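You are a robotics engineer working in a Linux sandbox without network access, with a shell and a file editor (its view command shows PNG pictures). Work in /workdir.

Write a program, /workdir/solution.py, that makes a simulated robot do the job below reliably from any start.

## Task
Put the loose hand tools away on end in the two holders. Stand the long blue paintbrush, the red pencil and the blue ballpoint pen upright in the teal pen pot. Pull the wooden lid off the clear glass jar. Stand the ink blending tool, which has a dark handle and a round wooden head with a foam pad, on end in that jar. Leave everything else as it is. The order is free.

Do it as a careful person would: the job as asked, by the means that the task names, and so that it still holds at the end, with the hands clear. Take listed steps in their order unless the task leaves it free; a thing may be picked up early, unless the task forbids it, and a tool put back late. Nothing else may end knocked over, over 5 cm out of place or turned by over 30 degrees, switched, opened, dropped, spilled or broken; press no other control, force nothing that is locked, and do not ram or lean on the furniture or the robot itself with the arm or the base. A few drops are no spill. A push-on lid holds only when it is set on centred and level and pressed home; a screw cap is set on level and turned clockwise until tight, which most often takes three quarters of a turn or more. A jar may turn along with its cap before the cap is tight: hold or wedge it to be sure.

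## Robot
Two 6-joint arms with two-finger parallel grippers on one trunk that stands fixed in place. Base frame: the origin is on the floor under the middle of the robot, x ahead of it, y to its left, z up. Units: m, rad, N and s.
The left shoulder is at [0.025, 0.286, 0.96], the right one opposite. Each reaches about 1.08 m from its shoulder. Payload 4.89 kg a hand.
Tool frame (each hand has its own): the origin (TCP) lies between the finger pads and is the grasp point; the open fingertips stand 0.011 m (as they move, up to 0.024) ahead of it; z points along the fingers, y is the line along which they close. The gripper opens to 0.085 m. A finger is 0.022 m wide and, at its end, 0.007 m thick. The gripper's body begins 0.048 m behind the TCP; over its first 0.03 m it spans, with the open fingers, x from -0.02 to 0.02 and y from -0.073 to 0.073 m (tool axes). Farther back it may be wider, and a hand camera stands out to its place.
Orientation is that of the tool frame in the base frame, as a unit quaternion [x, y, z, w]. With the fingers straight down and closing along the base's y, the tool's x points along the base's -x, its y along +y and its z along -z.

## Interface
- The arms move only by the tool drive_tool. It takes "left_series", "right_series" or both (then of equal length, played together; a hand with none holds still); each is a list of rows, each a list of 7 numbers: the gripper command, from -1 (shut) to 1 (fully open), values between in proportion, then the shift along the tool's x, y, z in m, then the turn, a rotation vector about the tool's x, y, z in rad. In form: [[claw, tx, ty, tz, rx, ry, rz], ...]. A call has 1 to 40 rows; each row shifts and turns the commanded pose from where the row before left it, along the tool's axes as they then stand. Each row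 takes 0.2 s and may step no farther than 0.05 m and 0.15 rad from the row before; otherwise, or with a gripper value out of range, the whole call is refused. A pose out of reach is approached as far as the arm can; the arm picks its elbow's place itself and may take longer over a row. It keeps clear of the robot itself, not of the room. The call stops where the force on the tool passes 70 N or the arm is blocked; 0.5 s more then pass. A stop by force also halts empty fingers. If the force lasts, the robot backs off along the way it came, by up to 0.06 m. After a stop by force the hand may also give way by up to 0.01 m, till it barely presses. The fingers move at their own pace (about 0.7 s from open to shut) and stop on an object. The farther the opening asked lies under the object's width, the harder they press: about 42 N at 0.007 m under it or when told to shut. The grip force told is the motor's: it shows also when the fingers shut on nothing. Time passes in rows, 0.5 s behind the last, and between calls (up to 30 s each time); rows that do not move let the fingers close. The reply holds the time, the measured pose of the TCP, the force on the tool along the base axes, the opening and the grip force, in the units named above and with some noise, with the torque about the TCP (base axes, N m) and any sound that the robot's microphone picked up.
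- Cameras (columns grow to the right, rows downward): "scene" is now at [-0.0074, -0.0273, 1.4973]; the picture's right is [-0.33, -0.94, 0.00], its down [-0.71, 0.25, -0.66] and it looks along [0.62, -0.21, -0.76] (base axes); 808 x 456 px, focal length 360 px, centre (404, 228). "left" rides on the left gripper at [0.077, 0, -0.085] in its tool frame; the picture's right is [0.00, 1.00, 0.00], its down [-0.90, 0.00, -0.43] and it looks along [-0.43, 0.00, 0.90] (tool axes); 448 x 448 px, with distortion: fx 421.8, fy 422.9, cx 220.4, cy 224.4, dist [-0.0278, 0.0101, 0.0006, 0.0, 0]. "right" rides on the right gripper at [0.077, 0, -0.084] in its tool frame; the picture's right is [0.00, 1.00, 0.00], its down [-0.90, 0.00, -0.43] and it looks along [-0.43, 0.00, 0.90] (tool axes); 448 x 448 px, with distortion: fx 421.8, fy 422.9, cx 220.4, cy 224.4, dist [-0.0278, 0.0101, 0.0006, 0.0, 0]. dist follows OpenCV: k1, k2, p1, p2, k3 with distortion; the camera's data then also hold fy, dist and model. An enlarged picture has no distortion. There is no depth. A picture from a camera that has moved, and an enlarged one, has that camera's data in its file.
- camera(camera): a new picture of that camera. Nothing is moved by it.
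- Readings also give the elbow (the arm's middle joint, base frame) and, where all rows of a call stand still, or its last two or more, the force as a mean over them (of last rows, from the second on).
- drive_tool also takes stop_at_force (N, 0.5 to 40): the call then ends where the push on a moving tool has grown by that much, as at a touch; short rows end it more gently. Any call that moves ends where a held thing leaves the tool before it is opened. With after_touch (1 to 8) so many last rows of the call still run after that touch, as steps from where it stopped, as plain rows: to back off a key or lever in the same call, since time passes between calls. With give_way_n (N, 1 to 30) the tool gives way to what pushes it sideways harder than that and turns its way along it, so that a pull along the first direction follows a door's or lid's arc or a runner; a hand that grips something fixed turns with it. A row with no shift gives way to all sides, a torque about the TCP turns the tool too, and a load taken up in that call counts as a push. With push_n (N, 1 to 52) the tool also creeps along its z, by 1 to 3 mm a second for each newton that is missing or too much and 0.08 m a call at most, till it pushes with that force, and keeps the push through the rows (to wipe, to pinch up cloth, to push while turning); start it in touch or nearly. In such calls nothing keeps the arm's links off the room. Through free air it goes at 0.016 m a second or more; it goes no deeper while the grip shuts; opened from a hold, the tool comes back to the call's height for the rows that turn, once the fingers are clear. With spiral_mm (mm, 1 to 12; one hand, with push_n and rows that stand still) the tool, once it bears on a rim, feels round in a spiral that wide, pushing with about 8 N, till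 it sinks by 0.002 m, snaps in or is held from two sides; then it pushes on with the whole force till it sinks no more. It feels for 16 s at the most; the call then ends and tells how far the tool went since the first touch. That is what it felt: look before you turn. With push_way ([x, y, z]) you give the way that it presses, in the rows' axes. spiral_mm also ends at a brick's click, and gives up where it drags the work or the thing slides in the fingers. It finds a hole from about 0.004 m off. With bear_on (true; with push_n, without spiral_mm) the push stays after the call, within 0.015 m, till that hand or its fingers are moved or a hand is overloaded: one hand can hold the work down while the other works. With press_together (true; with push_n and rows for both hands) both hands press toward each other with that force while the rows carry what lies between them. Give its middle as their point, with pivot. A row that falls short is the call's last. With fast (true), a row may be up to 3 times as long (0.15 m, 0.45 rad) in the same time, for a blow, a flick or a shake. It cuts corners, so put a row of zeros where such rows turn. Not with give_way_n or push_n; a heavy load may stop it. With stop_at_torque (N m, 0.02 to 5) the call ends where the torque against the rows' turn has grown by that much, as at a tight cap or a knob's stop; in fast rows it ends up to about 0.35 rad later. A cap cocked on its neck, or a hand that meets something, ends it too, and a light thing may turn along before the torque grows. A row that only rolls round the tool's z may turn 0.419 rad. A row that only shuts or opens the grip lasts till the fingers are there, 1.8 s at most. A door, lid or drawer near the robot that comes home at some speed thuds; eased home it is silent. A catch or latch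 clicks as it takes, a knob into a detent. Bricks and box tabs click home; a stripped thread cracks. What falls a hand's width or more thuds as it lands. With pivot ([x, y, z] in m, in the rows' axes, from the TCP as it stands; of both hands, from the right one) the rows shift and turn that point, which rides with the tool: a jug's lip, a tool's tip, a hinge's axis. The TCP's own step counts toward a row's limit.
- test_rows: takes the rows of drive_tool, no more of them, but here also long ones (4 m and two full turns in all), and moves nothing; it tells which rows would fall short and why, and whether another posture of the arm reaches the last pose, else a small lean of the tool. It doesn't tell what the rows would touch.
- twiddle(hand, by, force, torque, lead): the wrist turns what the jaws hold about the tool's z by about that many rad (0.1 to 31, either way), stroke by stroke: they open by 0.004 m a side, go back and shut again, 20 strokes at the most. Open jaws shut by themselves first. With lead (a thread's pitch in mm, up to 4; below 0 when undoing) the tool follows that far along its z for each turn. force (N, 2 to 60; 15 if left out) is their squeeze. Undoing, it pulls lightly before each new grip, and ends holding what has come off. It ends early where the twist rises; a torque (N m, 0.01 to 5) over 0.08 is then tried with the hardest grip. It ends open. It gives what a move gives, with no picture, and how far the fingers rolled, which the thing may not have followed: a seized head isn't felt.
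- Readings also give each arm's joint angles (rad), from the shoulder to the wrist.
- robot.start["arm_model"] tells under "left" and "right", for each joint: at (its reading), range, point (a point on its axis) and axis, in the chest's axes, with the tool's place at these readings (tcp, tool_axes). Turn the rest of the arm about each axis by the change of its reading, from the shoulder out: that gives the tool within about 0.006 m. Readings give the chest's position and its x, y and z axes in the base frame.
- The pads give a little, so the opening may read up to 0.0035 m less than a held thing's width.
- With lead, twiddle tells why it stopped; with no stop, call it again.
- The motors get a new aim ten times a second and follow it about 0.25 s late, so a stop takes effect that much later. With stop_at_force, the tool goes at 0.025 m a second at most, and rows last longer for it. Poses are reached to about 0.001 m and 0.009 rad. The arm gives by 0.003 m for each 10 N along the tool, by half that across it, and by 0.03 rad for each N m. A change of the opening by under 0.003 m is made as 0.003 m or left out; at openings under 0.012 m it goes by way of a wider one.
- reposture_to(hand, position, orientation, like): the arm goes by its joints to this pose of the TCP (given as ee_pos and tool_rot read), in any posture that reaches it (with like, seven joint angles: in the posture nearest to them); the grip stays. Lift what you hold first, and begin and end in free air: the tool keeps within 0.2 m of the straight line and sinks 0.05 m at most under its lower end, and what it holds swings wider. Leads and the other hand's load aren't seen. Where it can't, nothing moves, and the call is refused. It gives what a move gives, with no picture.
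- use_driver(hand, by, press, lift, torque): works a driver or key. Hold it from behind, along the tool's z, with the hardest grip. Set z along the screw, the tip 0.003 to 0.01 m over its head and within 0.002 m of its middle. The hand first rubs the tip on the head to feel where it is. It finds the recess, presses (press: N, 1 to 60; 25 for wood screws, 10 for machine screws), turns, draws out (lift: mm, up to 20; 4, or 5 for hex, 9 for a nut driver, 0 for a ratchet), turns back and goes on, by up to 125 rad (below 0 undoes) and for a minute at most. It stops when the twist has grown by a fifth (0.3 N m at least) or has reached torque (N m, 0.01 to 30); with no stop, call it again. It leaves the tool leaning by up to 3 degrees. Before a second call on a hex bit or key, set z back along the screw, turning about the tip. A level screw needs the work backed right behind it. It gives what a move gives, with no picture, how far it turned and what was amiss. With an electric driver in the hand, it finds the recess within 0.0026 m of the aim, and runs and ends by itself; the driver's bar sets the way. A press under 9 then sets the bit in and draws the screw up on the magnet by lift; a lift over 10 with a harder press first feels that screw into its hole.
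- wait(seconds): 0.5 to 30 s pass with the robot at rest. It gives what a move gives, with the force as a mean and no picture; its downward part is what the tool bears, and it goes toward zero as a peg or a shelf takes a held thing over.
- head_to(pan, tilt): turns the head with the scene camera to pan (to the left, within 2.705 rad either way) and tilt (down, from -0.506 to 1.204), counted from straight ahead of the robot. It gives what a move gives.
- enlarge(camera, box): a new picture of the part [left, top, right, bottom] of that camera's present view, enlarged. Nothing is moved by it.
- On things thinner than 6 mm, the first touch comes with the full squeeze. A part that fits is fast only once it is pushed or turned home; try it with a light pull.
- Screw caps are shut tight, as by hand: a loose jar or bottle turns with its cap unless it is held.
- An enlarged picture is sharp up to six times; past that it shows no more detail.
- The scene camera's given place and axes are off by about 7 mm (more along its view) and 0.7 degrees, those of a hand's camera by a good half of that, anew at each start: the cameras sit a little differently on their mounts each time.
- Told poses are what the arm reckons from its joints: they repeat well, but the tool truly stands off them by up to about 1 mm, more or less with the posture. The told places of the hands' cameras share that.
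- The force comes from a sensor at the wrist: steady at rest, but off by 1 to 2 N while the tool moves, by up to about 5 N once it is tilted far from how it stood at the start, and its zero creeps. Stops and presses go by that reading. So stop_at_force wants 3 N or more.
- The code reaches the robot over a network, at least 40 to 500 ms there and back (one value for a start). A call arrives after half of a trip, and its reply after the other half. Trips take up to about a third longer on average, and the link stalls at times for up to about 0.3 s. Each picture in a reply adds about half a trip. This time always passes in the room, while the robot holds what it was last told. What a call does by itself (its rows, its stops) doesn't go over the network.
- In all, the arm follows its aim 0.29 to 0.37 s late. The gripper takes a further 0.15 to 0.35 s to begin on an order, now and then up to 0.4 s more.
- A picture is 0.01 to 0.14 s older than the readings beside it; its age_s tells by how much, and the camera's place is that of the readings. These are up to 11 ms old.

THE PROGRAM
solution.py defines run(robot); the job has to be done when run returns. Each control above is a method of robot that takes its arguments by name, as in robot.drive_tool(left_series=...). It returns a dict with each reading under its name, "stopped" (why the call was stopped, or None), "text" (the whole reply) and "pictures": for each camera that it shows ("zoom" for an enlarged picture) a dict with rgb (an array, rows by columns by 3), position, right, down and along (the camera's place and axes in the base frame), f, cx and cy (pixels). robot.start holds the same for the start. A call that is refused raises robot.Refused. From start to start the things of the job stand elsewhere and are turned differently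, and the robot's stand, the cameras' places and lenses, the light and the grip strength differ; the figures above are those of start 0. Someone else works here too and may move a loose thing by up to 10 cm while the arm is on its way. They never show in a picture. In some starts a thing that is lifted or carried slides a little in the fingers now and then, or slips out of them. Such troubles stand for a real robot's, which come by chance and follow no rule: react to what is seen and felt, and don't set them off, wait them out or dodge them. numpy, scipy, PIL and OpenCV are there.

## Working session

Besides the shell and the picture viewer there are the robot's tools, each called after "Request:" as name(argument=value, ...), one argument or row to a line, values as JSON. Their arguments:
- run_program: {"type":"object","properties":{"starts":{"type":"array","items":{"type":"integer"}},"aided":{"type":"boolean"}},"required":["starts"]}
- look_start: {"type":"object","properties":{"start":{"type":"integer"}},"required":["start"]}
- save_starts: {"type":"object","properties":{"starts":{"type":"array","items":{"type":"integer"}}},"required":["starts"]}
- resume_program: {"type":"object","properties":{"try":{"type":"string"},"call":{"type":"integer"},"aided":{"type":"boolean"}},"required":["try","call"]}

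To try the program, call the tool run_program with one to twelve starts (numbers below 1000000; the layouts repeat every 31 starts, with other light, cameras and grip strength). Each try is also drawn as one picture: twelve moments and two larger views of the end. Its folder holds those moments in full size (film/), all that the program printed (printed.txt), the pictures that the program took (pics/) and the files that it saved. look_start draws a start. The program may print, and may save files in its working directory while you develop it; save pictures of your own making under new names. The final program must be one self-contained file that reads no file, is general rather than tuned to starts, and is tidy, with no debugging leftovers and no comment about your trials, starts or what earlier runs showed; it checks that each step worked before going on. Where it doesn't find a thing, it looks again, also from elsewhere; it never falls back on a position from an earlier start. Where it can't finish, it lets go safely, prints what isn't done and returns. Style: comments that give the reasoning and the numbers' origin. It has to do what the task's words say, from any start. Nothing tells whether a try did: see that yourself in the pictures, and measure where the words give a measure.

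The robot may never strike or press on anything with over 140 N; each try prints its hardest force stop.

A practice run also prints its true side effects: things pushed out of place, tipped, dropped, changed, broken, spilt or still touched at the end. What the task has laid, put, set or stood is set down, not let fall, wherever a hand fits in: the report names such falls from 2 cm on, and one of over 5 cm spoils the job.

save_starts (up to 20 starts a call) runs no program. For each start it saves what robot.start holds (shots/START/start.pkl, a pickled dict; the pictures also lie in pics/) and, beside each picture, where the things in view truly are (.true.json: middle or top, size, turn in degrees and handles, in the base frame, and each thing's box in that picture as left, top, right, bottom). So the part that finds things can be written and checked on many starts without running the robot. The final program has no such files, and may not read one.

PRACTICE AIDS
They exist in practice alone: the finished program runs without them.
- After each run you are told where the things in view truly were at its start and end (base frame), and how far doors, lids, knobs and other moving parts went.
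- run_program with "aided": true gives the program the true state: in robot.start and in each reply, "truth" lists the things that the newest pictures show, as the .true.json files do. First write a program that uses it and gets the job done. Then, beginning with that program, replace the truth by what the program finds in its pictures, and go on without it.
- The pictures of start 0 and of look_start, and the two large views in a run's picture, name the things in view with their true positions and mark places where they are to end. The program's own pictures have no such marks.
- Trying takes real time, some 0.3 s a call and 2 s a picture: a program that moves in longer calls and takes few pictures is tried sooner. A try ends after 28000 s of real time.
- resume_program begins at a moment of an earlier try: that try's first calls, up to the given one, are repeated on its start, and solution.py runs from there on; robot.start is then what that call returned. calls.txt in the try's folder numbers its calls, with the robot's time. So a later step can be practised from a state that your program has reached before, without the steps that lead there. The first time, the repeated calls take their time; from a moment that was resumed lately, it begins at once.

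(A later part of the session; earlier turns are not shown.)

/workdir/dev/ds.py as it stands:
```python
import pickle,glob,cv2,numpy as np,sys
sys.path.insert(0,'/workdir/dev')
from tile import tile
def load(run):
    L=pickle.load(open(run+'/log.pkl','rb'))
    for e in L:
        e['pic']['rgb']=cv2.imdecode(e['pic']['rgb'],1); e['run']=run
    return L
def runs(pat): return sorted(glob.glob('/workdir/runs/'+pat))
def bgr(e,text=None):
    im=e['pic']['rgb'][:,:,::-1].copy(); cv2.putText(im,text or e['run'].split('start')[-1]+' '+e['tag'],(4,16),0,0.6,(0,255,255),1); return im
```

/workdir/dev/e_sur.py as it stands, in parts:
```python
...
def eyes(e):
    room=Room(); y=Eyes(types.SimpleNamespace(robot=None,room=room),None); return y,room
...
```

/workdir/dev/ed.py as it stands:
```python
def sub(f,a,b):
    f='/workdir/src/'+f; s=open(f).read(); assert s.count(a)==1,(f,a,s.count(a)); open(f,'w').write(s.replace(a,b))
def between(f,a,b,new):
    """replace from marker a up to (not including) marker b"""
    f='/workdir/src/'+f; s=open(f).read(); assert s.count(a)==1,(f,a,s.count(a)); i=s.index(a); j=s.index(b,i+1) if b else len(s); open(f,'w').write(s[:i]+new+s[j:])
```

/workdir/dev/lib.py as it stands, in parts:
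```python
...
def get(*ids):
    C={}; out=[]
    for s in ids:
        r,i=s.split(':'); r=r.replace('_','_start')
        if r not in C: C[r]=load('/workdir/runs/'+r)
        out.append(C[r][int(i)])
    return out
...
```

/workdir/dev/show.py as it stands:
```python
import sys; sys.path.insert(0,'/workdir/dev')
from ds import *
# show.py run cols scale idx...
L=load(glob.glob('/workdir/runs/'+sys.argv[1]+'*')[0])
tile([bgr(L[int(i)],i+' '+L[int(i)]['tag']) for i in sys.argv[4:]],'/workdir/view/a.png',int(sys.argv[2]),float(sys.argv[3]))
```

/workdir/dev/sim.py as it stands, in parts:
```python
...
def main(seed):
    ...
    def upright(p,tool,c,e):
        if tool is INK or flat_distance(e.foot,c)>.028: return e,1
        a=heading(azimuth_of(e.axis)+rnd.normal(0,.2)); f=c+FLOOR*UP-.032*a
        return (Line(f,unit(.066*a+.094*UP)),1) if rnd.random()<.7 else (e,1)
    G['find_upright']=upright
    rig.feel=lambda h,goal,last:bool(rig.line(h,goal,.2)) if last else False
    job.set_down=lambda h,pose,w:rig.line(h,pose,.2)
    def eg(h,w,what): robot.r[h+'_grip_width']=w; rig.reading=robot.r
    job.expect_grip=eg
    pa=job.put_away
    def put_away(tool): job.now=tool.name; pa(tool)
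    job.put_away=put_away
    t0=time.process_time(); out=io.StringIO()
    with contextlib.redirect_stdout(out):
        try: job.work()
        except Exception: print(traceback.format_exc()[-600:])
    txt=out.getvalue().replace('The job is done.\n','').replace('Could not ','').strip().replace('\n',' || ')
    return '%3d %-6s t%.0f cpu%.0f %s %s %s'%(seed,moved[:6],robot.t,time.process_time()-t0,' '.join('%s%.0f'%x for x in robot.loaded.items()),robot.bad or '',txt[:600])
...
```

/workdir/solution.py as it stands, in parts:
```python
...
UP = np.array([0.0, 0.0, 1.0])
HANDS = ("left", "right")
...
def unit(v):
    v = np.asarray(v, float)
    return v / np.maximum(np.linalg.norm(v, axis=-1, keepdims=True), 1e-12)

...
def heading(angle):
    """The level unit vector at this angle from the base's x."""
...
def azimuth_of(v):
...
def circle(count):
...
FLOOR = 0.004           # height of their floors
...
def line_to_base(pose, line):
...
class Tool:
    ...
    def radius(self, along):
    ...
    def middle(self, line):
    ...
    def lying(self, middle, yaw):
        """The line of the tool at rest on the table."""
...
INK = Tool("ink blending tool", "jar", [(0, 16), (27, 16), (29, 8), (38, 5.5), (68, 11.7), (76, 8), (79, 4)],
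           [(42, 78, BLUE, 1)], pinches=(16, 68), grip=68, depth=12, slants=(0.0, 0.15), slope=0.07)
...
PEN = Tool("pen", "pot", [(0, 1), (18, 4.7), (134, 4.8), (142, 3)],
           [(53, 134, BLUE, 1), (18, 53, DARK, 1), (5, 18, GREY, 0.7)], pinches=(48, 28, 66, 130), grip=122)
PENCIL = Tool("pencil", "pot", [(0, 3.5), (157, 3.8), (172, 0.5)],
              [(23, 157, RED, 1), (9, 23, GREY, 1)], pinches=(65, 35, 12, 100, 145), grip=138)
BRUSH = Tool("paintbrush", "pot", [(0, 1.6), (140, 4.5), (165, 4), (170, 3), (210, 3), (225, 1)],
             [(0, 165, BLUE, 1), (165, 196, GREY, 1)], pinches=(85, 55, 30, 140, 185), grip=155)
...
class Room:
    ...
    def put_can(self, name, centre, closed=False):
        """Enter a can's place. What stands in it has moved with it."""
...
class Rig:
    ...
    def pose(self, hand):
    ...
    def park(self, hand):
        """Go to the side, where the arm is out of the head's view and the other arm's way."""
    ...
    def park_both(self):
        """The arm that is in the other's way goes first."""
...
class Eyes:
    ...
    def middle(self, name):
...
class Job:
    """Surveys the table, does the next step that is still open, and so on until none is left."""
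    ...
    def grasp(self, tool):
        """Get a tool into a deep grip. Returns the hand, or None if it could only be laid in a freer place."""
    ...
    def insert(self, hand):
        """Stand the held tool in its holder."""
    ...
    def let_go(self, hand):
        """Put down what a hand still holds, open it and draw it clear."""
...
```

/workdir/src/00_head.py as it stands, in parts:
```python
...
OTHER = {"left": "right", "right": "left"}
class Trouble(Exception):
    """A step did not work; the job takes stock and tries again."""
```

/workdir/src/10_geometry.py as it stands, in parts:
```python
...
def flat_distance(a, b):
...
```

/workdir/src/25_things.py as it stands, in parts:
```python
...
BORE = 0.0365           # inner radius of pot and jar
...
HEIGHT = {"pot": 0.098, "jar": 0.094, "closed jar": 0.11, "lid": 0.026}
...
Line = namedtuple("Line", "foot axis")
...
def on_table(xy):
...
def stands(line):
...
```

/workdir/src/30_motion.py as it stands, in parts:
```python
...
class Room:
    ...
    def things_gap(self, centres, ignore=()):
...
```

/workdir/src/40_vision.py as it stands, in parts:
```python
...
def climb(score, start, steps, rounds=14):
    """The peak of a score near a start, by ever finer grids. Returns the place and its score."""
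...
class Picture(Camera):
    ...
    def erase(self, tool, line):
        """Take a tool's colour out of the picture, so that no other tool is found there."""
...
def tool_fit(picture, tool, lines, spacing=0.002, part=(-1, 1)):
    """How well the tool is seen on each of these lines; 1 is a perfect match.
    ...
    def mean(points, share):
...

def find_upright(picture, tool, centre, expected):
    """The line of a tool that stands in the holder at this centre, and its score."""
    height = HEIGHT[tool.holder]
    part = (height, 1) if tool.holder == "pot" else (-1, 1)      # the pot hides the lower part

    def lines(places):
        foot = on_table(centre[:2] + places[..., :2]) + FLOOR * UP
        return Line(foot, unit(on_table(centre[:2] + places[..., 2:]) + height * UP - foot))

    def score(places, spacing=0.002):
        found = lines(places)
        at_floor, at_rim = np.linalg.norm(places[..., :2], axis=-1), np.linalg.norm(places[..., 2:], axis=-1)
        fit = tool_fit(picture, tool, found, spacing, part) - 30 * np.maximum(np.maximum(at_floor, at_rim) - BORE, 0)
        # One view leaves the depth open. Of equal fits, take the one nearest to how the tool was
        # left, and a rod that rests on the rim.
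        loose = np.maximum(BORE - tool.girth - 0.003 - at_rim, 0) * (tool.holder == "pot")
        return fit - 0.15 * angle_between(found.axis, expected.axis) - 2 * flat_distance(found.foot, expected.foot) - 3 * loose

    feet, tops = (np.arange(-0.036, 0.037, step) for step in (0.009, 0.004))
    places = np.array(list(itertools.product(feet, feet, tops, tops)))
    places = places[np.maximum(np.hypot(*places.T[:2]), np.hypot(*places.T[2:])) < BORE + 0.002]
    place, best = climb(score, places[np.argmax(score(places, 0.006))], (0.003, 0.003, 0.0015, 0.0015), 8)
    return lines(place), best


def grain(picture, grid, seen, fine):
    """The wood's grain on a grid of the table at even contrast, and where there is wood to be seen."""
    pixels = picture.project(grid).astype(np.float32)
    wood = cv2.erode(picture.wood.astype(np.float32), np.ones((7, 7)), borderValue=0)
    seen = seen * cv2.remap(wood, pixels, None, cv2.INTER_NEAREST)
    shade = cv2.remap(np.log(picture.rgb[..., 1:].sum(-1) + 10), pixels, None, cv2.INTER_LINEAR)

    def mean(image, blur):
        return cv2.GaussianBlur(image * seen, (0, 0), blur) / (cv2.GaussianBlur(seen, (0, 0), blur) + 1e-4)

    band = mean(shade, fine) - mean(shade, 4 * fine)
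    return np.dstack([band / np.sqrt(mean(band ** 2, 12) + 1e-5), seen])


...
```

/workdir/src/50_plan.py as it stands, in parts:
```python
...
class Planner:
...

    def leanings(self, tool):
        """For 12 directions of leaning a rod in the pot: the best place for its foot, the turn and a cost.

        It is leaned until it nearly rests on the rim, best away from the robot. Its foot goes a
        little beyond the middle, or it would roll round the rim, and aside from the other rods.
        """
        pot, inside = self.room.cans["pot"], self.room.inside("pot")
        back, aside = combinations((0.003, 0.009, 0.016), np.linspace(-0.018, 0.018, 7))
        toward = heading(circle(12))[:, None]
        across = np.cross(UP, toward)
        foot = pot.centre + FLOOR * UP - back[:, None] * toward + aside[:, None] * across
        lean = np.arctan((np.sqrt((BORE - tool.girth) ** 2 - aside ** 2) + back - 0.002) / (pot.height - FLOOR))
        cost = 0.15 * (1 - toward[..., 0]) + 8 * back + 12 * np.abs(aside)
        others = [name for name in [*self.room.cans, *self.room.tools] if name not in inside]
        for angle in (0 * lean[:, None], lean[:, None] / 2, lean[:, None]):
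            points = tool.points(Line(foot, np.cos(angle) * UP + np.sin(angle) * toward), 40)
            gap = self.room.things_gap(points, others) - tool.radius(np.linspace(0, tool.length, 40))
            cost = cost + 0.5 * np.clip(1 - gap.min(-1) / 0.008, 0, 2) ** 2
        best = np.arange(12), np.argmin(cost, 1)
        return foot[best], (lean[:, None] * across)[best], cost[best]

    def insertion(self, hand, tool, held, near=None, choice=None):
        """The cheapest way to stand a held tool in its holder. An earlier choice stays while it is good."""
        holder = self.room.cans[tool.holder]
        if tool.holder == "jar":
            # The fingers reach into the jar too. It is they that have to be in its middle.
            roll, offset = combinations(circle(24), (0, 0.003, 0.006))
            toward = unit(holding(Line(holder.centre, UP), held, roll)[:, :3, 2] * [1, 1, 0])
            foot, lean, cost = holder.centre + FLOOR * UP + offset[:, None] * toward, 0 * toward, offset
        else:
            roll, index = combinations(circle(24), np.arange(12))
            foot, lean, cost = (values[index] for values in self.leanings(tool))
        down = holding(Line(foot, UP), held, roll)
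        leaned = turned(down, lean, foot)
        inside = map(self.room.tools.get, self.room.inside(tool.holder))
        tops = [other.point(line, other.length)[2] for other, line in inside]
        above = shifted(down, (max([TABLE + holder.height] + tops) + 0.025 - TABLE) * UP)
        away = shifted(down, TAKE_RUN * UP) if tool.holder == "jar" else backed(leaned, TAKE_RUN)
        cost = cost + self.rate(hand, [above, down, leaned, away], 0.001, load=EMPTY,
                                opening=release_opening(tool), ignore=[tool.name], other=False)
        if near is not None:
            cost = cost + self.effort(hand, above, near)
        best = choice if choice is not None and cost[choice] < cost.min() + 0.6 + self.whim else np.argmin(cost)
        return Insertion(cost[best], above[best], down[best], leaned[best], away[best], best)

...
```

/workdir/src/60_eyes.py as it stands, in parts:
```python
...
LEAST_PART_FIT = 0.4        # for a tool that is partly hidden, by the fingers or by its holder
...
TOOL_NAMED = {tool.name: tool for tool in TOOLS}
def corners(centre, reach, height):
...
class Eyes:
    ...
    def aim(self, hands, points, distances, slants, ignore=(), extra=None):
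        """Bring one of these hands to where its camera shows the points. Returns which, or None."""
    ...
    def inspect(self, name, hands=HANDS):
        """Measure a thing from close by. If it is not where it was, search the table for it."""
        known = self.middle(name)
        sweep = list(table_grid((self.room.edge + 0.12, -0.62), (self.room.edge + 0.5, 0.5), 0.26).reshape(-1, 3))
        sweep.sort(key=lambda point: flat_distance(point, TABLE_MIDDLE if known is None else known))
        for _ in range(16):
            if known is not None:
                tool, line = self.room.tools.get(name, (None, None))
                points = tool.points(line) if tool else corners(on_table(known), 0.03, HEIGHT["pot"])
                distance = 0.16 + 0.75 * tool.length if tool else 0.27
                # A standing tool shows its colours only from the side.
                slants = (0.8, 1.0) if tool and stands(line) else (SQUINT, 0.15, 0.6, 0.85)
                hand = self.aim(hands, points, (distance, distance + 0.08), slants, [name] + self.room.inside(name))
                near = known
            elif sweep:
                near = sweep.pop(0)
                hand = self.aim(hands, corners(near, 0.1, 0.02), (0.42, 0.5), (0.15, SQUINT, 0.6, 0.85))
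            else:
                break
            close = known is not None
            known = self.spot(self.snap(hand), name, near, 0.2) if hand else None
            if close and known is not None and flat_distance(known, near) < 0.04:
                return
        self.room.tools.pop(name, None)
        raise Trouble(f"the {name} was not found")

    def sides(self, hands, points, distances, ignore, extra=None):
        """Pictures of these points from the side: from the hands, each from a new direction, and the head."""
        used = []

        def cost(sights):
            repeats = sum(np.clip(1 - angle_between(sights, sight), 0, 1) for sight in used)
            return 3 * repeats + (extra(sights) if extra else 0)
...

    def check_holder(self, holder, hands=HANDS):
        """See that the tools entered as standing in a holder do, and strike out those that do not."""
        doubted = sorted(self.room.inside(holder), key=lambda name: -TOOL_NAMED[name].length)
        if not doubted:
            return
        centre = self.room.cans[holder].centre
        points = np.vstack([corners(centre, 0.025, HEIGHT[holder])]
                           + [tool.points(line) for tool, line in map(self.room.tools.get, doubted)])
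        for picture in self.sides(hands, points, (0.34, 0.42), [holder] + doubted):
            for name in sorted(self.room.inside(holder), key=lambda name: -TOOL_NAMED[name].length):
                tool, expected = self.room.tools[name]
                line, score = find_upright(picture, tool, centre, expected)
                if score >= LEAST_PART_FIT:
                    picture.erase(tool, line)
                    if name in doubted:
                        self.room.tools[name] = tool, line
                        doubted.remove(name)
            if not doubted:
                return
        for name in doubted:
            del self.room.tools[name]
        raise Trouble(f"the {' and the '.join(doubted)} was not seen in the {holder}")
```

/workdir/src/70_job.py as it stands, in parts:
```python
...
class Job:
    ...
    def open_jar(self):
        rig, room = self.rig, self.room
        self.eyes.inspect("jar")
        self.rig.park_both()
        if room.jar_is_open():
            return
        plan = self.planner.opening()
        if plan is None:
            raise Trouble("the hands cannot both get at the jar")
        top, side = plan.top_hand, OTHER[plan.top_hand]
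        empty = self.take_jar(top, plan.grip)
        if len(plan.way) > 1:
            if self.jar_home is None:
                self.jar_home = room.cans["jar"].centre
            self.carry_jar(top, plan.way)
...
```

View /workdir/runs/017_start17/film.png

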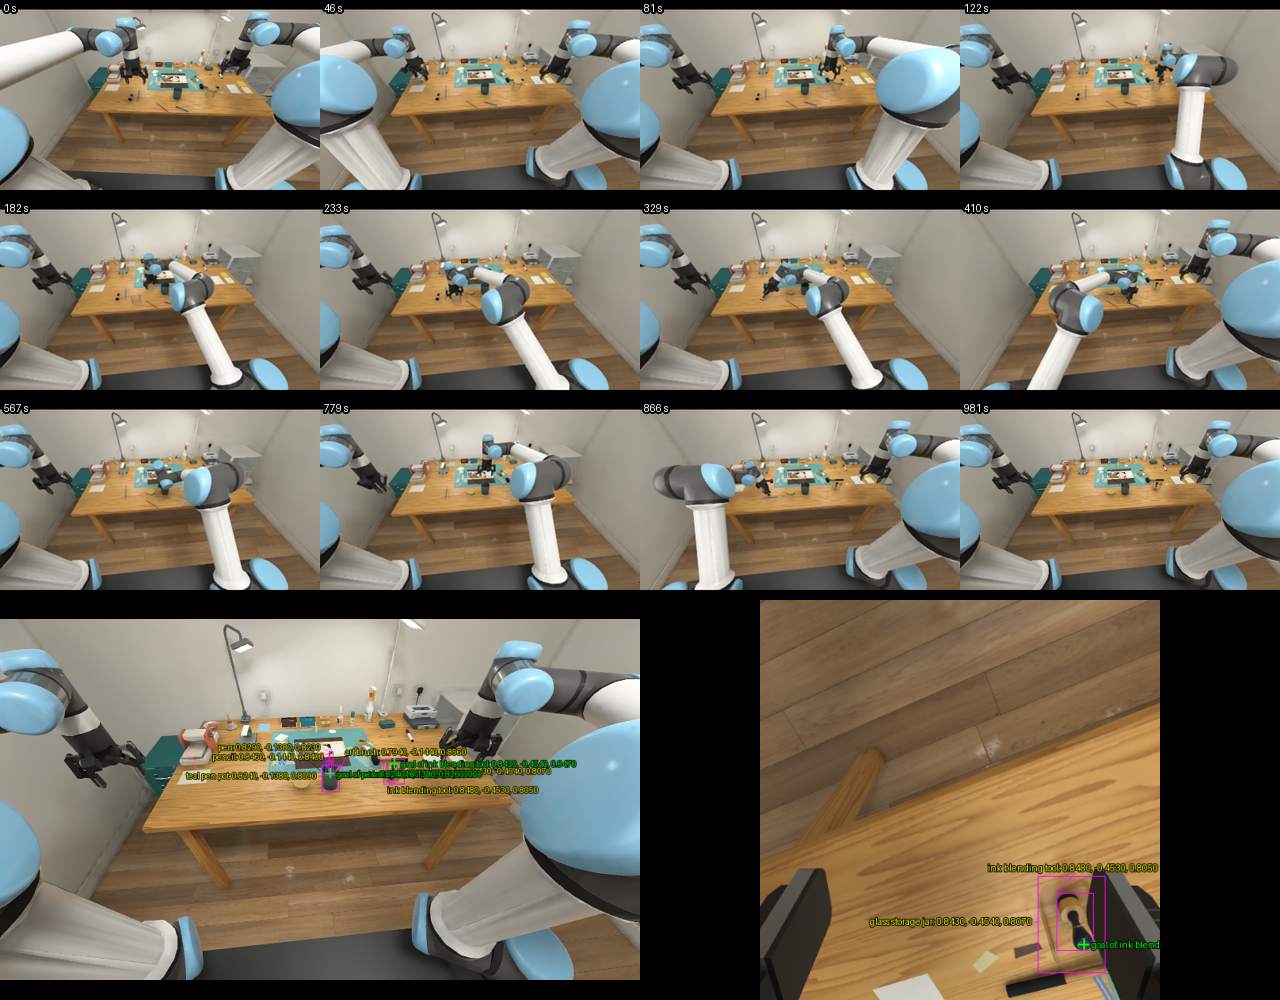

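```bash
cd /workdir; cat dev/build.sh
cat > dev/x10.py <<'E'

import json
TN={'art brush':BRUSH,'pencil':PENCIL,'pen':PEN,'ink blending tool':INK}
def true_line(t):
    tool=TN[t['name']]; yaw=np.radians(t['yaw'])+{'pen':np.pi,'ink blending tool':np.pi/2}.get(t['name'],0)
    return tool.lying(np.array(t['centre']),yaw)
def run(robot):
    T={}
    def note(r):
        tr=r.get('truth') or []
        if isinstance(tr,dict): tr=tr.get('things',[])
        for t in tr: T[t['name']]=t
    note(robot.start)
    job=Job(robot); room,rig,eyes,pl=job.room,job.rig,job.eyes,job.planner
    def look(c='scene'): note(robot.camera(camera=c))
    rig.park_both(); robot.head_to(pan=-0.1,tilt=0.8); look()
    room.edge=T['ink blending tool']['centre'][0]-0.165; room.back=room.edge+0.28
    def sync():
        look(); room.put_can('pot',np.array(T['teal pen pot']['centre'])); room.put_can('jar',np.array(T['glass storage jar']['centre']),True)
        for n,tool in TN.items():
            if T[n]['centre'][2]<.785: room.tools[tool.name]=(tool,true_line(T[n]))
    NAME={v:k for k,v in TN.items()}
    eyes.snap=lambda h:look(h)
    globals()['find_again']=lambda p,t,l:(true_line(T[NAME[t]]),1)
    def watch(h,tool,held):
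        look(); look(h); room.put_can('pot',np.array(T['teal pen pot']['centre']))
        d=np.array(T[NAME[tool]]['centre'])-tool.middle(line_to_base(rig.pose(h),held))
        E['err']=(d*1000).round(); return held
    eyes.watch=watch
    E={}
    def leanings(tool):
        pot,inside=room.cans['pot'],room.inside('pot'); toward=heading(circle(12)); e=E['e']
        foot=pot.centre+FLOOR*UP+e*toward
        lean=np.arctan((0.036-tool.radius(.095)-e-0.001)/.094)
        cost=np.zeros(12)
        for n in inside: cost+=2*np.clip(1+toward@unit(room.tools[n][1].axis*[1,1,0])-.4,0,2)
        return foot,lean*np.cross(UP,toward),cost
    pl.leanings=leanings
    k=int(abs(T['teal pen pot']['centre'][1])*1000)
    def rep():
        pot=np.array(T['teal pen pot']['centre']); s=''
        for n in ('pen','pencil','art brush'):
            t=T[n]
            if t['centre'][2]>.79:
                d=np.array(t['centre'])-pot; s+=' | %s r%.0f az%.0f z%.0f'%(n[-5:],np.hypot(*d[:2])*1000,np.degrees(azimuth_of(d)),t['centre'][2]*1000)
        return s
    out=[]
    for i,tool in enumerate((PEN,PENCIL,BRUSH)):
        E['e']=ES[(k+i)%len(ES)]
        for _ in range(3):
            try:
                rig.park_both(); sync(); hand=job.grasp(tool)
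                if not hand: continue
                job.insert(hand); l=room.tools[tool.name][1]; look(hand); a=rep(); rig.park(hand); robot.wait(seconds=10); look()
                d=tool.middle(l)-room.cans['pot'].centre
                out.append('%s e%.0f err%s plan r%.0f az%.0f z%.0f ->%s'%(tool.name[-5:],E['e']*1000,E['err'],np.hypot(*d[:2])*1000,np.degrees(azimuth_of(d)),tool.middle(l)[2]*1000,rep()))
                break
            except Trouble as e:
                out.append('trouble %s'%str(e)[:70])
                for h in HANDS:
                    try: job.let_go(h)
                    except Trouble: pass
    out.append('pot yaw %s'%T['teal pen pot']['yaw'])
    open('x.txt','w').write('\n'.join(out)+'\n')
ES=(.008,.015,.022)
E
cat src/*.py dev/x10.py > solution.py; python -c "import solution"
```

```text
#!/bin/bash
# build.sh [dev]: solution.py from src (with the logging wrapper if "dev")
cd /workdir; cat src/*.py > solution.py; [ "$1" = dev ] && cat dev/wrap.py >> solution.py; python -c "exec(open('solution.py').read())" && wc -l solution.py
```

Request:
run_program(
  starts=[0,3,14,23],
  aided=true,
)

```text
start 0: the program ran to its end; ended at 287 s after 118 calls; force stops 0; side effects: none; picture: runs/018_start0/film.png
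truly, at the start (base frame, m): art brush middle [0.757, 0.169, 0.765], turned 50.0 degrees; teal pen pot middle [0.813, -0.047, 0.809], turned 179.0 degrees; pencil middle [0.659, -0.019, 0.764], turned 116.0 degrees; pen middle [0.683, -0.549, 0.765], turned -156.0 degrees; glass storage jar middle [0.718, -0.233, 0.807], turned -22.0 degrees; ink blending tool middle [0.744, 0.31, 0.775], turned -90.0 degrees; lid middle [0.718, -0.233, 0.857], turned -22.0 degrees
truly, at the end (base frame, m): art brush middle [0.781, -0.062, 0.875], turned -147.0 degrees; teal pen pot middle [0.812, -0.045, 0.809], turned 179.0 degrees; pencil middle [0.826, -0.071, 0.848], turned -60.0 degrees; pen middle [0.797, -0.02, 0.835], turned -72.0 degrees; glass storage jar middle [0.718, -0.233, 0.807], turned -22.0 degrees; ink blending tool middle [0.744, 0.31, 0.775], turned -90.0 degrees; lid middle [0.718, -0.233, 0.857], turned -22.0 degrees
truly, parts that move: bottom page margin turns from -150 (shut) to 150 (open) degrees: 0 at the start, 0 to 0 on the way, 0 at the end; lower page margin turns from -150 (shut) to 150 (open) degrees: -0 at the start, -0 to -0 on the way, -0 at the end

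start 3: the program ran to its end; ended at 271 s after 118 calls; force stops 0; side effects: none; picture: runs/018_start3/film.png
truly, at the start (base frame, m): art brush middle [0.87, 0.013, 0.765], turned 89.0 degrees; teal pen pot middle [0.704, -0.039, 0.809], turned -159.0 degrees; pencil middle [0.679, 0.199, 0.764], turned 124.0 degrees; pen middle [0.852, -0.376, 0.765], turned 38.0 degrees; glass storage jar middle [0.7, -0.436, 0.807], turned 179.0 degrees; ink blending tool middle [0.794, 0.31, 0.775], turned -90.0 degrees; lid middle [0.7, -0.436, 0.857], turned 179.0 degrees
truly, at the end (base frame, m): art brush middle [0.702, -0.072, 0.876], turned -95.0 degrees; teal pen pot middle [0.704, -0.038, 0.809], turned -159.0 degrees; pencil middle [0.674, -0.039, 0.849], turned -180.0 degrees; pen middle [0.727, -0.028, 0.833], turned -151.0 degrees; glass storage jar middle [0.7, -0.436, 0.807], turned 179.0 degrees; ink blending tool middle [0.794, 0.31, 0.775], turned -90.0 degrees; lid middle [0.7, -0.436, 0.857], turned 179.0 degrees
truly, parts that move: bottom page margin turns from -150 (shut) to 150 (open) degrees: 0 at the start, 0 to 0 on the way, 0 at the end; lower page margin turns from -150 (shut) to 150 (open) degrees: -0 at the start, -0 to -0 on the way, -0 at the end

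start 14: the program ran to its end; ended at 314 s after 117 calls; force stops 0; side effects: none; picture: runs/018_start14/film.png
truly, at the start (base frame, m): art brush middle [0.866, 0.201, 0.765], turned -65.0 degrees; teal pen pot middle [0.916, -0.147, 0.809], turned 79.0 degrees; pencil middle [0.775, 0.201, 0.764], turned 87.0 degrees; pen middle [0.822, -0.367, 0.765], turned -91.0 degrees; glass storage jar middle [0.735, -0.163, 0.807], turned -142.0 degrees; ink blending tool middle [0.844, 0.36, 0.775], turned -90.0 degrees; lid middle [0.735, -0.163, 0.857], turned -142.0 degrees
truly, at the end (base frame, m): art brush middle [0.884, -0.131, 0.876], turned 147.0 degrees; teal pen pot middle [0.915, -0.148, 0.809], turned 80.0 degrees; pencil middle [0.898, -0.174, 0.849], turned -122.0 degrees; pen middle [0.925, -0.125, 0.833], turned -122.0 degrees; glass storage jar middle [0.735, -0.163, 0.807], turned -142.0 degrees; ink blending tool middle [0.844, 0.36, 0.775], turned -90.0 degrees
truly, parts that move: bottom page margin turns from -150 (shut) to 150 (open) degrees: 0 at the start, 0 to 0 on the way, 0 at the end; lower page margin turns from -150 (shut) to 150 (open) degrees: -0 at the start, -0 to -0 on the way, -0 at the end

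start 23: the program ran to its end; ended at 320 s after 134 calls; force stops 0; side effects: none; picture: runs/018_start23/film.png
truly, at the start (base frame, m): art brush middle [0.81, 0.2, 0.765], turned 0.0 degrees; teal pen pot middle [0.775, -0.087, 0.809], turned 17.0 degrees; pencil middle [0.65, 0.302, 0.764], turned -96.0 degrees; pen middle [0.634, -0.496, 0.765], turned -155.0 degrees; glass storage jar middle [0.683, -0.326, 0.807], turned 107.0 degrees; ink blending tool middle [0.744, 0.26, 0.775], turned -90.0 degrees; lid middle [0.683, -0.326, 0.857], turned 107.0 degrees
truly, at the end (base frame, m): art brush middle [0.745, -0.092, 0.856], turned -180.0 degrees; teal pen pot middle [0.775, -0.087, 0.809], turned 17.0 degrees; pencil middle [0.791, -0.115, 0.849], turned -63.0 degrees; pen middle [0.773, -0.062, 0.833], turned -92.0 degrees; glass storage jar middle [0.683, -0.326, 0.807], turned 107.0 degrees; ink blending tool middle [0.744, 0.26, 0.775], turned -90.0 degrees; lid middle [0.683, -0.326, 0.857], turned 107.0 degrees
truly, parts that move: bottom page margin turns from -150 (shut) to 150 (open) degrees: 0 at the start, 0 to 0 on the way, 0 at the end; lower page margin turns from -150 (shut) to 150 (open) degrees: -0 at the start, -0 to -0 on the way, -0 at the end; punch catch drawer slides from 0 (shut) to 100 (open) mm: 0 at the start, 0 to 0 on the way, 0 at the end
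```

```bash
cd /workdir; tail -n 9 runs/018_*/x.txt
```

```text
==> runs/018_start0/x.txt <==
pen e22 err[-1. -1.  0.] plan r28 az120 z835 -> | pen r29 az121 z835
encil e8 err[ 0. -1. -0.] plan r29 az-60 z847 -> | pen r29 az121 z835 | encil r29 az-61 z848
brush e15 err[-2.  1. -1.] plan r34 az-150 z875 -> | pen r29 az121 z835 | encil r30 az-62 z848 | brush r35 az-151 z875
pot yaw 179.0

==> runs/018_start14/x.txt <==
pen e8 err[-2.  1. -1.] plan r24 az60 z833 -> | pen r24 az66 z833
encil e15 err[-1. -1. -1.] plan r30 az-120 z849 -> | pen r25 az67 z833 | encil r31 az-123 z849
brush e22 err[-2.  1.  0.] plan r33 az150 z876 -> | pen r25 az67 z833 | encil r31 az-123 z849 | brush r35 az151 z876
pot yaw 80.0

==> runs/018_start23/x.txt <==
trouble the right arm was stopped: stopped in row 6 (right hand): the held thi
pen e8 err[-2.  0. -0.] plan r24 az90 z833 -> | pen r26 az97 z833
encil e15 err[ 1. -2.  1.] plan r30 az-60 z849 -> | pen r25 az95 z833 | encil r31 az-59 z849
brush e22 err[ 1. -0.  1.] plan r33 az-150 z876 -> | pen r25 az95 z833 | encil r32 az-60 z849 | brush r30 az-171 z856
pot yaw 17.0

==> runs/018_start3/x.txt <==
pen e8 err[-0. -1.  1.] plan r24 az30 z833 -> | pen r24 az24 z833
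encil e15 err[-0. -1.  2.] plan r30 az180 z849 -> | pen r25 az23 z833 | encil r30 az-178 z849
brush e22 err[-2. -0. -1.] plan r33 az-90 z876 -> | pen r25 az23 z833 | encil r30 az-178 z849 | brush r34 az-93 z876
pot yaw -159.0
```

```bash
cd /workdir; export OMP_NUM_THREADS=1 OPENBLAS_NUM_THREADS=1; cat dev/ed.py
python - <<'E'
exec(open('dev/ed.py').read())
import re
s=open('src/50_plan.py').read()
a=s.index('    def leanings(self, tool):'); b=s.index('    def insertion(self')
s=s[:a]+'''    def leanings(self, tool):
        """For 12 directions of leaning a rod in the pot: the best place for its foot, the turn and a cost.

        A rod that leans from the middle of the smooth floor slides to the far wall, to a lean of 34
        degrees. One that stands at the wall can roll round the rim. So the foot goes 0.014 m toward
        the rim that it is leaned on, which leaves 10 degrees, and the rods go to different sides.
        """
        pot, inside = self.room.cans["pot"], self.room.inside("pot")
        out, rim = np.array([0.014, 0.009, 0.019, 0.002]), pot.height - FLOOR
        toward = heading(circle(12))[:, None]
        foot = pot.centre + FLOOR * UP + out[:, None] * toward
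        lean = np.arctan((BORE - tool.radius(rim) - 0.0015 - out) / rim)
        cost = 50 * np.abs(out - out[0])
        for _, line in map(self.room.tools.get, inside):
            cost = cost + np.maximum(toward @ unit(line.axis * [1, 1, 0]) + 0.5, 0)
        others = [name for name in [*self.room.cans, *self.room.tools] if name not in inside]
        for angle in (0 * lean[:, None], lean[:, None] / 2, lean[:, None]):
            points = tool.points(Line(foot, np.cos(angle) * UP + np.sin(angle) * toward), 40)
            gap = self.room.things_gap(points, others) - tool.radius(np.linspace(0, tool.length, 40))
            cost = cost + 0.5 * np.clip(1 - gap.min(-1) / 0.008, 0, 2) ** 2
        best = np.arange(12), np.argmin(cost, 1)
        return foot[best], (lean[:, None] * np.cross(UP, toward))[best], cost[best]

'''+s[b:]
open('src/50_plan.py','w').write(s)
E
grep -n "inspect" src/*.py
```

```text
def sub(f,a,b):
    f='/workdir/src/'+f; s=open(f).read(); assert s.count(a)==1,(f,a,s.count(a)); open(f,'w').write(s.replace(a,b))
def between(f,a,b,new):
    """replace from marker a up to (not including) marker b"""
    f='/workdir/src/'+f; s=open(f).read(); assert s.count(a)==1,(f,a,s.count(a)); i=s.index(a); j=s.index(b,i+1) if b else len(s); open(f,'w').write(s[:i]+new+s[j:])
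src/60_eyes.py:166:        self.inspect("pot")
src/60_eyes.py:212:    def inspect(self, name, hands=HANDS):
src/70_job.py:88:        self.eyes.inspect("jar")
src/70_job.py:138:        self.eyes.inspect("jar")
src/70_job.py:263:            self.eyes.inspect(name)
src/70_job.py:301:                steps.append((f"find the {tool.name}", functools.partial(self.eyes.inspect, tool.name), True))
```

```bash
cd /workdir; export OMP_NUM_THREADS=1 OPENBLAS_NUM_THREADS=1; grep -h "upright" runs/017_*/trace.txt | cut -c11-120; python dev/show.py 017_start17 3 1 57 77 81
```

```text
  upright ink blending tool 0.96 lean 5 err[ 3.8 -5.7 -1.6] prior err[ 4.6 -5.7 -1.5]
  upright pen 0.75 lean 28 err[-3.4 -7.9  4.6] prior err[5.4 7.9 9.1]
  upright pencil 0.88 lean 34 err[10.1 -6.2 -0.8] prior err[-19.3   5.1  10.3]
  upright pen 0.48 lean 31 err[ 0.4 -5.8  2.6] prior err[-3.9 -1.9  4.6]
  upright paintbrush 0.66 lean 30 err[ 0.8 -3.   2.1] prior err[-10.5   0.3  13. ]
  upright pencil 0.97 lean 33 err[6.2 3.7 0.4] prior err[ 8.9 -6.7 -0.8]
  upright pen 0.86 lean 35 err[ 3.  -2.8  0.4] prior err[ 0.2 -6.3  2.6]
  upright ink blending tool 0.98 lean 7 err[ 4.9 -7.4 -1.8] prior err[ 3.8 -5.7 -1.6]
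  upright paintbrush 0.82 lean 29 err[-0.7 -0.7  3.1] prior err[ 0.8 -3.   2.1]
  upright pencil 0.99 lean 32 err[8.3 0.7 1.1] prior err[6.2 3.7 0.4]
  upright pen 0.8 lean 33 err[ 5.6 -4.7  1.4] prior err[ 3.  -2.8  0.4]
  upright ink blending tool 0.99 lean 1 err[ 2.8 -5.8 -1.5] prior err[ 0.1 -1.7 -1.5]
  upright pen 0.7 lean 21 err[5.5 3.5 7.3] prior err[13.4  9.2  8.1]
  upright pencil 0.95 lean 27 err[ 6.1 -2.9  0.6] prior err[-10.7 -22.2   6.3]
  upright pen 0.65 lean 25 err[23.2  2.9  5.4] prior err[ 8.2 -1.3  7.3]
  upright paintbrush 0.48 lean 14 err[ 5.6  9.3 17.1] prior err[-2.4 -7.1 14.3]
  upright pencil 0.99 lean 26 err[ 5.6 -1.2  1.1] prior err[ 4.5 -2.6  0.6]
  upright pen 0.61 lean 27 err[-12.5 -17.3   4.4] prior err[19.5  7.2  5.4]
  upright ink blending tool 0.98 lean 6 err[ 4.4 -6.8 -1.7] prior err[ 2.8 -5.8 -1.5]
  upright paintbrush 0.61 lean 17 err[10.5 18.8 15.6] prior err[ 5.6  9.3 17.1]
  upright pencil 0.99 lean 26 err[ 5.9 -1.6  1.3] prior err[ 5.6 -1.2  1.1]
  upright pen 0.65 lean 32 err[ -5.  -18.5   1.3] prior err[-12.5 -17.3   4.4]
  upright ink blending tool 0.92 lean 9 err[ 0.8  7.4 -1.9] prior err[-0.1 -1.3 -1.5]
  upright pen 0.75 lean 27 err[ 9.  -1.   4.4] prior err[13.2 11.2  8.1]
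  upright pencil 0.95 lean 18 err[-4.   1.2  8.9] prior err[-2.5 -8.9  8.6]
  upright pen 0.86 lean 29 err[11.5 -2.9  3.1] prior err[6.9 0.3 4.4]
  upright paintbrush 0.7 lean 34 err[ 1.7 -2.7  0.8] prior err[ 4.5  8.8 15. ]
  upright pencil 0.98 lean 19 err[-4.2  0.2  8.3] prior err[-4.4  2.3  8.9]
  upright pen 0.7 lean 28 err[15.1 -4.2  3.8] prior err[12.  -1.8  3.1]
  upright ink blending tool 0.94 lean 8 err[ 0.9  6.5 -1.9] prior err[ 0.8  7.4 -1.9]
  upright paintbrush 0.69 lean 35 err[ 2.2 -3.9  0.6] prior err[ 1.7 -2.7  0.8]
  upright pencil 0.98 lean 20 err[-3.9  0.3  8. ] prior err[-4.2  0.2  8.3]
  upright pen 0.65 lean 27 err[14.  -2.4  4.4] prior err[15.1 -4.2  3.8]
  upright ink blending tool 0.91 lean 7 err[ 2.8 -4.6 -1.8] prior err[ 0.8  0.2 -1.5]
  upright pen 0.88 lean 18 err[2.1 1.4 0.4] prior err[ 0.5 -1.7  0.1]
  upright pencil 0.9 lean 32 err[ 8.8 -1.2  1.1] prior err[-26.6  -8.1  10.3]
  upright pen 0.89 lean 17 err[ 3.3 -0.7  0.8] prior err[1.6 0.9 0.4]
  upright paintbrush 0.38 lean 1 err[ 9.   4.6 18.5] prior err[15.9 46.9 13. ]
  upright pencil 1.0 lean 32 err[ 7.3 -1.9  1.1] prior err[ 7.2 -1.9  1.1]
  upright pen 0.94 lean 16 err[ 4.5 -1.1  1.1] prior err[4.7 0.6 0.8]
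  upright paintbrush 0.67 lean 34 err[ 0.8  1.3 -1.1] prior err[15.9 46.9 13. ]
  upright pencil 0.99 lean 31 err[ 3.4 -0.9  1.8] prior err[ 7.3 -1.9  1.1]
  upright pen 0.74 lean 14 err[-3.4  9.2  2. ] prior err[ 4.5 -1.1  1.1]
  upright ink blending tool 0.94 lean 7 err[ 3.4 -4.9 -1.8] prior err[ 2.8 -4.6 -1.8]
  upright paintbrush 0.84 lean 35 err[ 1.3  1.3 -1.3] prior err[ 0.8  1.3 -1.1]
  upright pencil 0.99 lean 32 err[ 4.5 -1.8  1.1] prior err[ 7.3 -1.9  1.1]
  upright pen 0.72 lean 20 err[ 3.3 -1.3 -0.2] prior err[ 4.5 -1.1  1.1]
```

View /workdir/view/a.png

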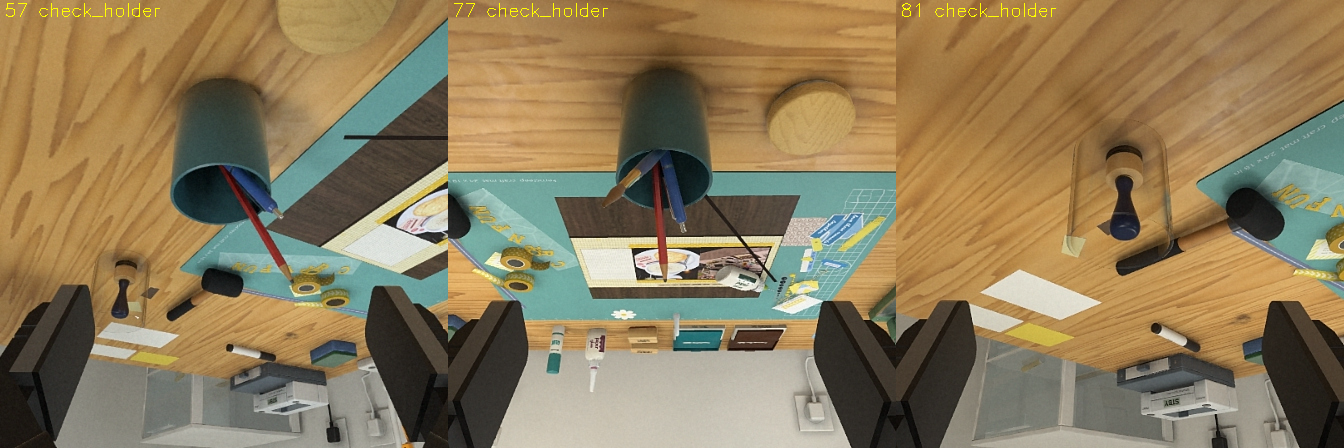

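```bash
cd /workdir; export OMP_NUM_THREADS=1 OPENBLAS_NUM_THREADS=1; python - <<'E'
exec(open('dev/ed.py').read())
between('40_vision.py','def find_upright(','def grain(','''def find_upright(pictures, tool, centre, expected):
    """The line of a tool that stands in the holder at this centre, and its mean score in the pictures."""
    height = HEIGHT[tool.holder]
    part = (height, 1) if tool.holder == "pot" else (-1, 1)      # the pot hides the lower part

    def lines(places):
        foot = on_table(centre[:2] + places[..., :2]) + FLOOR * UP
        return Line(foot, unit(on_table(centre[:2] + places[..., 2:]) + height * UP - foot))

    def fit(places, spacing=0.002):
        return np.mean([tool_fit(picture, tool, lines(places), spacing, part) for picture in pictures], 0)

    def score(places, spacing=0.002):
        at_floor, at_rim = np.linalg.norm(places[..., :2], axis=-1), np.linalg.norm(places[..., 2:], axis=-1)
        outside = np.maximum(np.maximum(at_floor, at_rim) - BORE, 0)
        # Of equal fits, take a rod that rests on the rim, and the one nearest to how it was left.
        loose = np.maximum(BORE - tool.girth - 0.003 - at_rim, 0) * (tool.holder == "pot")
        moved = flat_distance(tool.points(lines(places), 2), tool.points(expected, 2)).sum(-1)
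        return fit(places, spacing) - 30 * outside - 3 * loose - moved

    feet, tops = (np.arange(-0.036, 0.037, step) for step in (0.009, 0.004))
    places = np.array(list(itertools.product(feet, feet, tops, tops)))
    places = places[np.maximum(np.hypot(*places.T[:2]), np.hypot(*places.T[2:])) < BORE + 0.002]
    place, _ = climb(score, places[np.argmax(score(places, 0.006))], (0.003, 0.003, 0.0015, 0.0015), 8)
    return lines(place), fit(place)


''')
between('60_eyes.py','    def check_holder(',None,'''    def check_holder(self, holder):
        """See that the tools entered as standing in a holder do, and strike out those that do not."""
        names = sorted(self.room.inside(holder), key=lambda name: -TOOL_NAMED[name].length)
        if not names:
            return
        centre, doubted = self.room.cans[holder].centre, set(names)
        points = np.vstack([corners(centre, 0.025, HEIGHT[holder])]
                           + [tool.points(line) for tool, line in map(self.room.tools.get, names)])
        views = self.sides(HANDS, points, (0.34, 0.42), [holder] + names)
        # One view would leave the depth open. The longest tool shows most, and claims its pixels first.
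        while doubted and (pictures := list(itertools.islice(views, 2))):
            for tool, expected in map(self.room.tools.get, names):
                line, score = find_upright(pictures, tool, centre, expected)
                if score >= LEAST_PART_FIT:
                    self.room.tools[tool.name] = tool, line
                    doubted.discard(tool.name)
                    for picture in pictures:
                        picture.erase(tool, line)
        for name in doubted:
            del self.room.tools[name]
        if doubted:
            raise Trouble(f"not seen in the {holder}: {', '.join(doubted)}")
''')
sub('60_eyes.py','''        self.room.tools.pop(name, None)
        raise Trouble(f"the {name} was not found")
''','''        self.room.tools.pop(name, None)
        tool = TOOL_NAMED.get(name)
        holder = tool and self.room.cans.get(tool.holder)
        if not holder or holder.bore < 0:
            raise Trouble(f"the {name} was not found")
        # A tool that is nowhere on the table may have slipped from the hand into its holder.
        self.room.tools[name] = tool, Line(holder.centre + FLOOR * UP, UP)
        self.check_holder(tool.holder)
''')
sub('60_eyes.py','def inspect(self, name, hands=HANDS):','def inspect(self, name):')
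sub('60_eyes.py','hand = self.aim(hands, points, (distance','hand = self.aim(HANDS, points, (distance')
sub('60_eyes.py','hand = self.aim(hands, corners(near','hand = self.aim(HANDS, corners(near')
sub('70_job.py','''        self.rig.park_both()
        hand = self.grasp(tool)
        if hand:
''','''        self.rig.park_both()
        if tool.name not in self.room.inside(tool.holder) and (hand := self.grasp(tool)):
''')
s=open('dev/sim.py').read()
s=s.replace("return (Line(f,unit(.066*a+.094*UP)),1) if rnd.random()<.7 else (e,1)","return (Line(f,unit(.066*a+.094*UP)),1) if rnd.random()<.12 else (e,1)")
s=s.replace("    pa=job.put_away\n","""    lg=job.release
    def release(hand,o):
        if hand in job.held and OTHER[hand] not in job.held and job.held[hand][0].name not in room.tools:
            t,l=job.held[hand]; l=line_to_base(rig.pose(hand),l); room.tools[t.name]=t,(l if stands(l) else t.lying(t.middle(l),azimuth_of(l.axis))); robot.bad.append('laid '+t.name)
        lg(hand,o)
    job.release=release
    pa=job.put_away
""")
open('dev/sim.py','w').write(s)
E
cd dev; python sim.py 0 3 5 14 17 23 36 44 59 7 11 29 | cut -c1-330
```

```text
  0        t446 cpu28 lid7 ink P5 ink 11 penP5 pen13 pencP2 penc15 painP2 pain14  
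  3        t490 cpu28 lid5 ink P5 ink 12 penP3 pen11 pencP3 penc15 painP2 pain14  
  5        t440 cpu27 lid4 ink P5 ink 9 penP3 pen11 pencP2 penc16 painP3 pain13  
 14        t454 cpu20 lid4 ink P7 ink 11 penP3 pen11 pencP3 penc12 painP4 pain15  
 17        t495 cpu29 lid6 ink P5 ink 13 penP3 pen14 pencP2 penc14 painP6 pain18  
 23        t453 cpu29 lid4 ink P5 ink 11 penP5 pen11 pencP2 penc13 painP4 pain14  
 36 pencil t479 cpu28 lid4 ink P7 ink 9 penP3 pen11 pencP2 penc17 painP3 pain13 ['laid ink blending tool'] 
 44 ink bl t532 cpu31 lid5 penP2 pen14 pencP5 penc13 painP6 pain16 ink P7 ink 16  stand the ink blending tool in the jar: no hand can take the ink blending tool || stand the ink blending tool in the jar: no hand can take the ink blending tool || stand the ink blending tool in the jar: no hand can take the ink blending tool
 59 pot    t527 cpu26 lid6 ink P6 ink 12 penP14 pen10 pencP5 penc11 painP5 pain17 ['laid pen'] 
  7        t446 cpu25 lid6 ink P6 ink 10 penP3 pen13 pencP4 penc12 painP8 pain15  
 11        t486 cpu31 lid5 ink P5 ink 12 penP3 pen14 pencP3 penc17 painP3 pain23  
 29        t451 cpu28 lid4 ink P5 ink 10 penP6 pen11 pencP2 penc14 painP9 pain19  
```

```bash
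cd /workdir; dev/build.sh dev
```

```text
2158 solution.py
```

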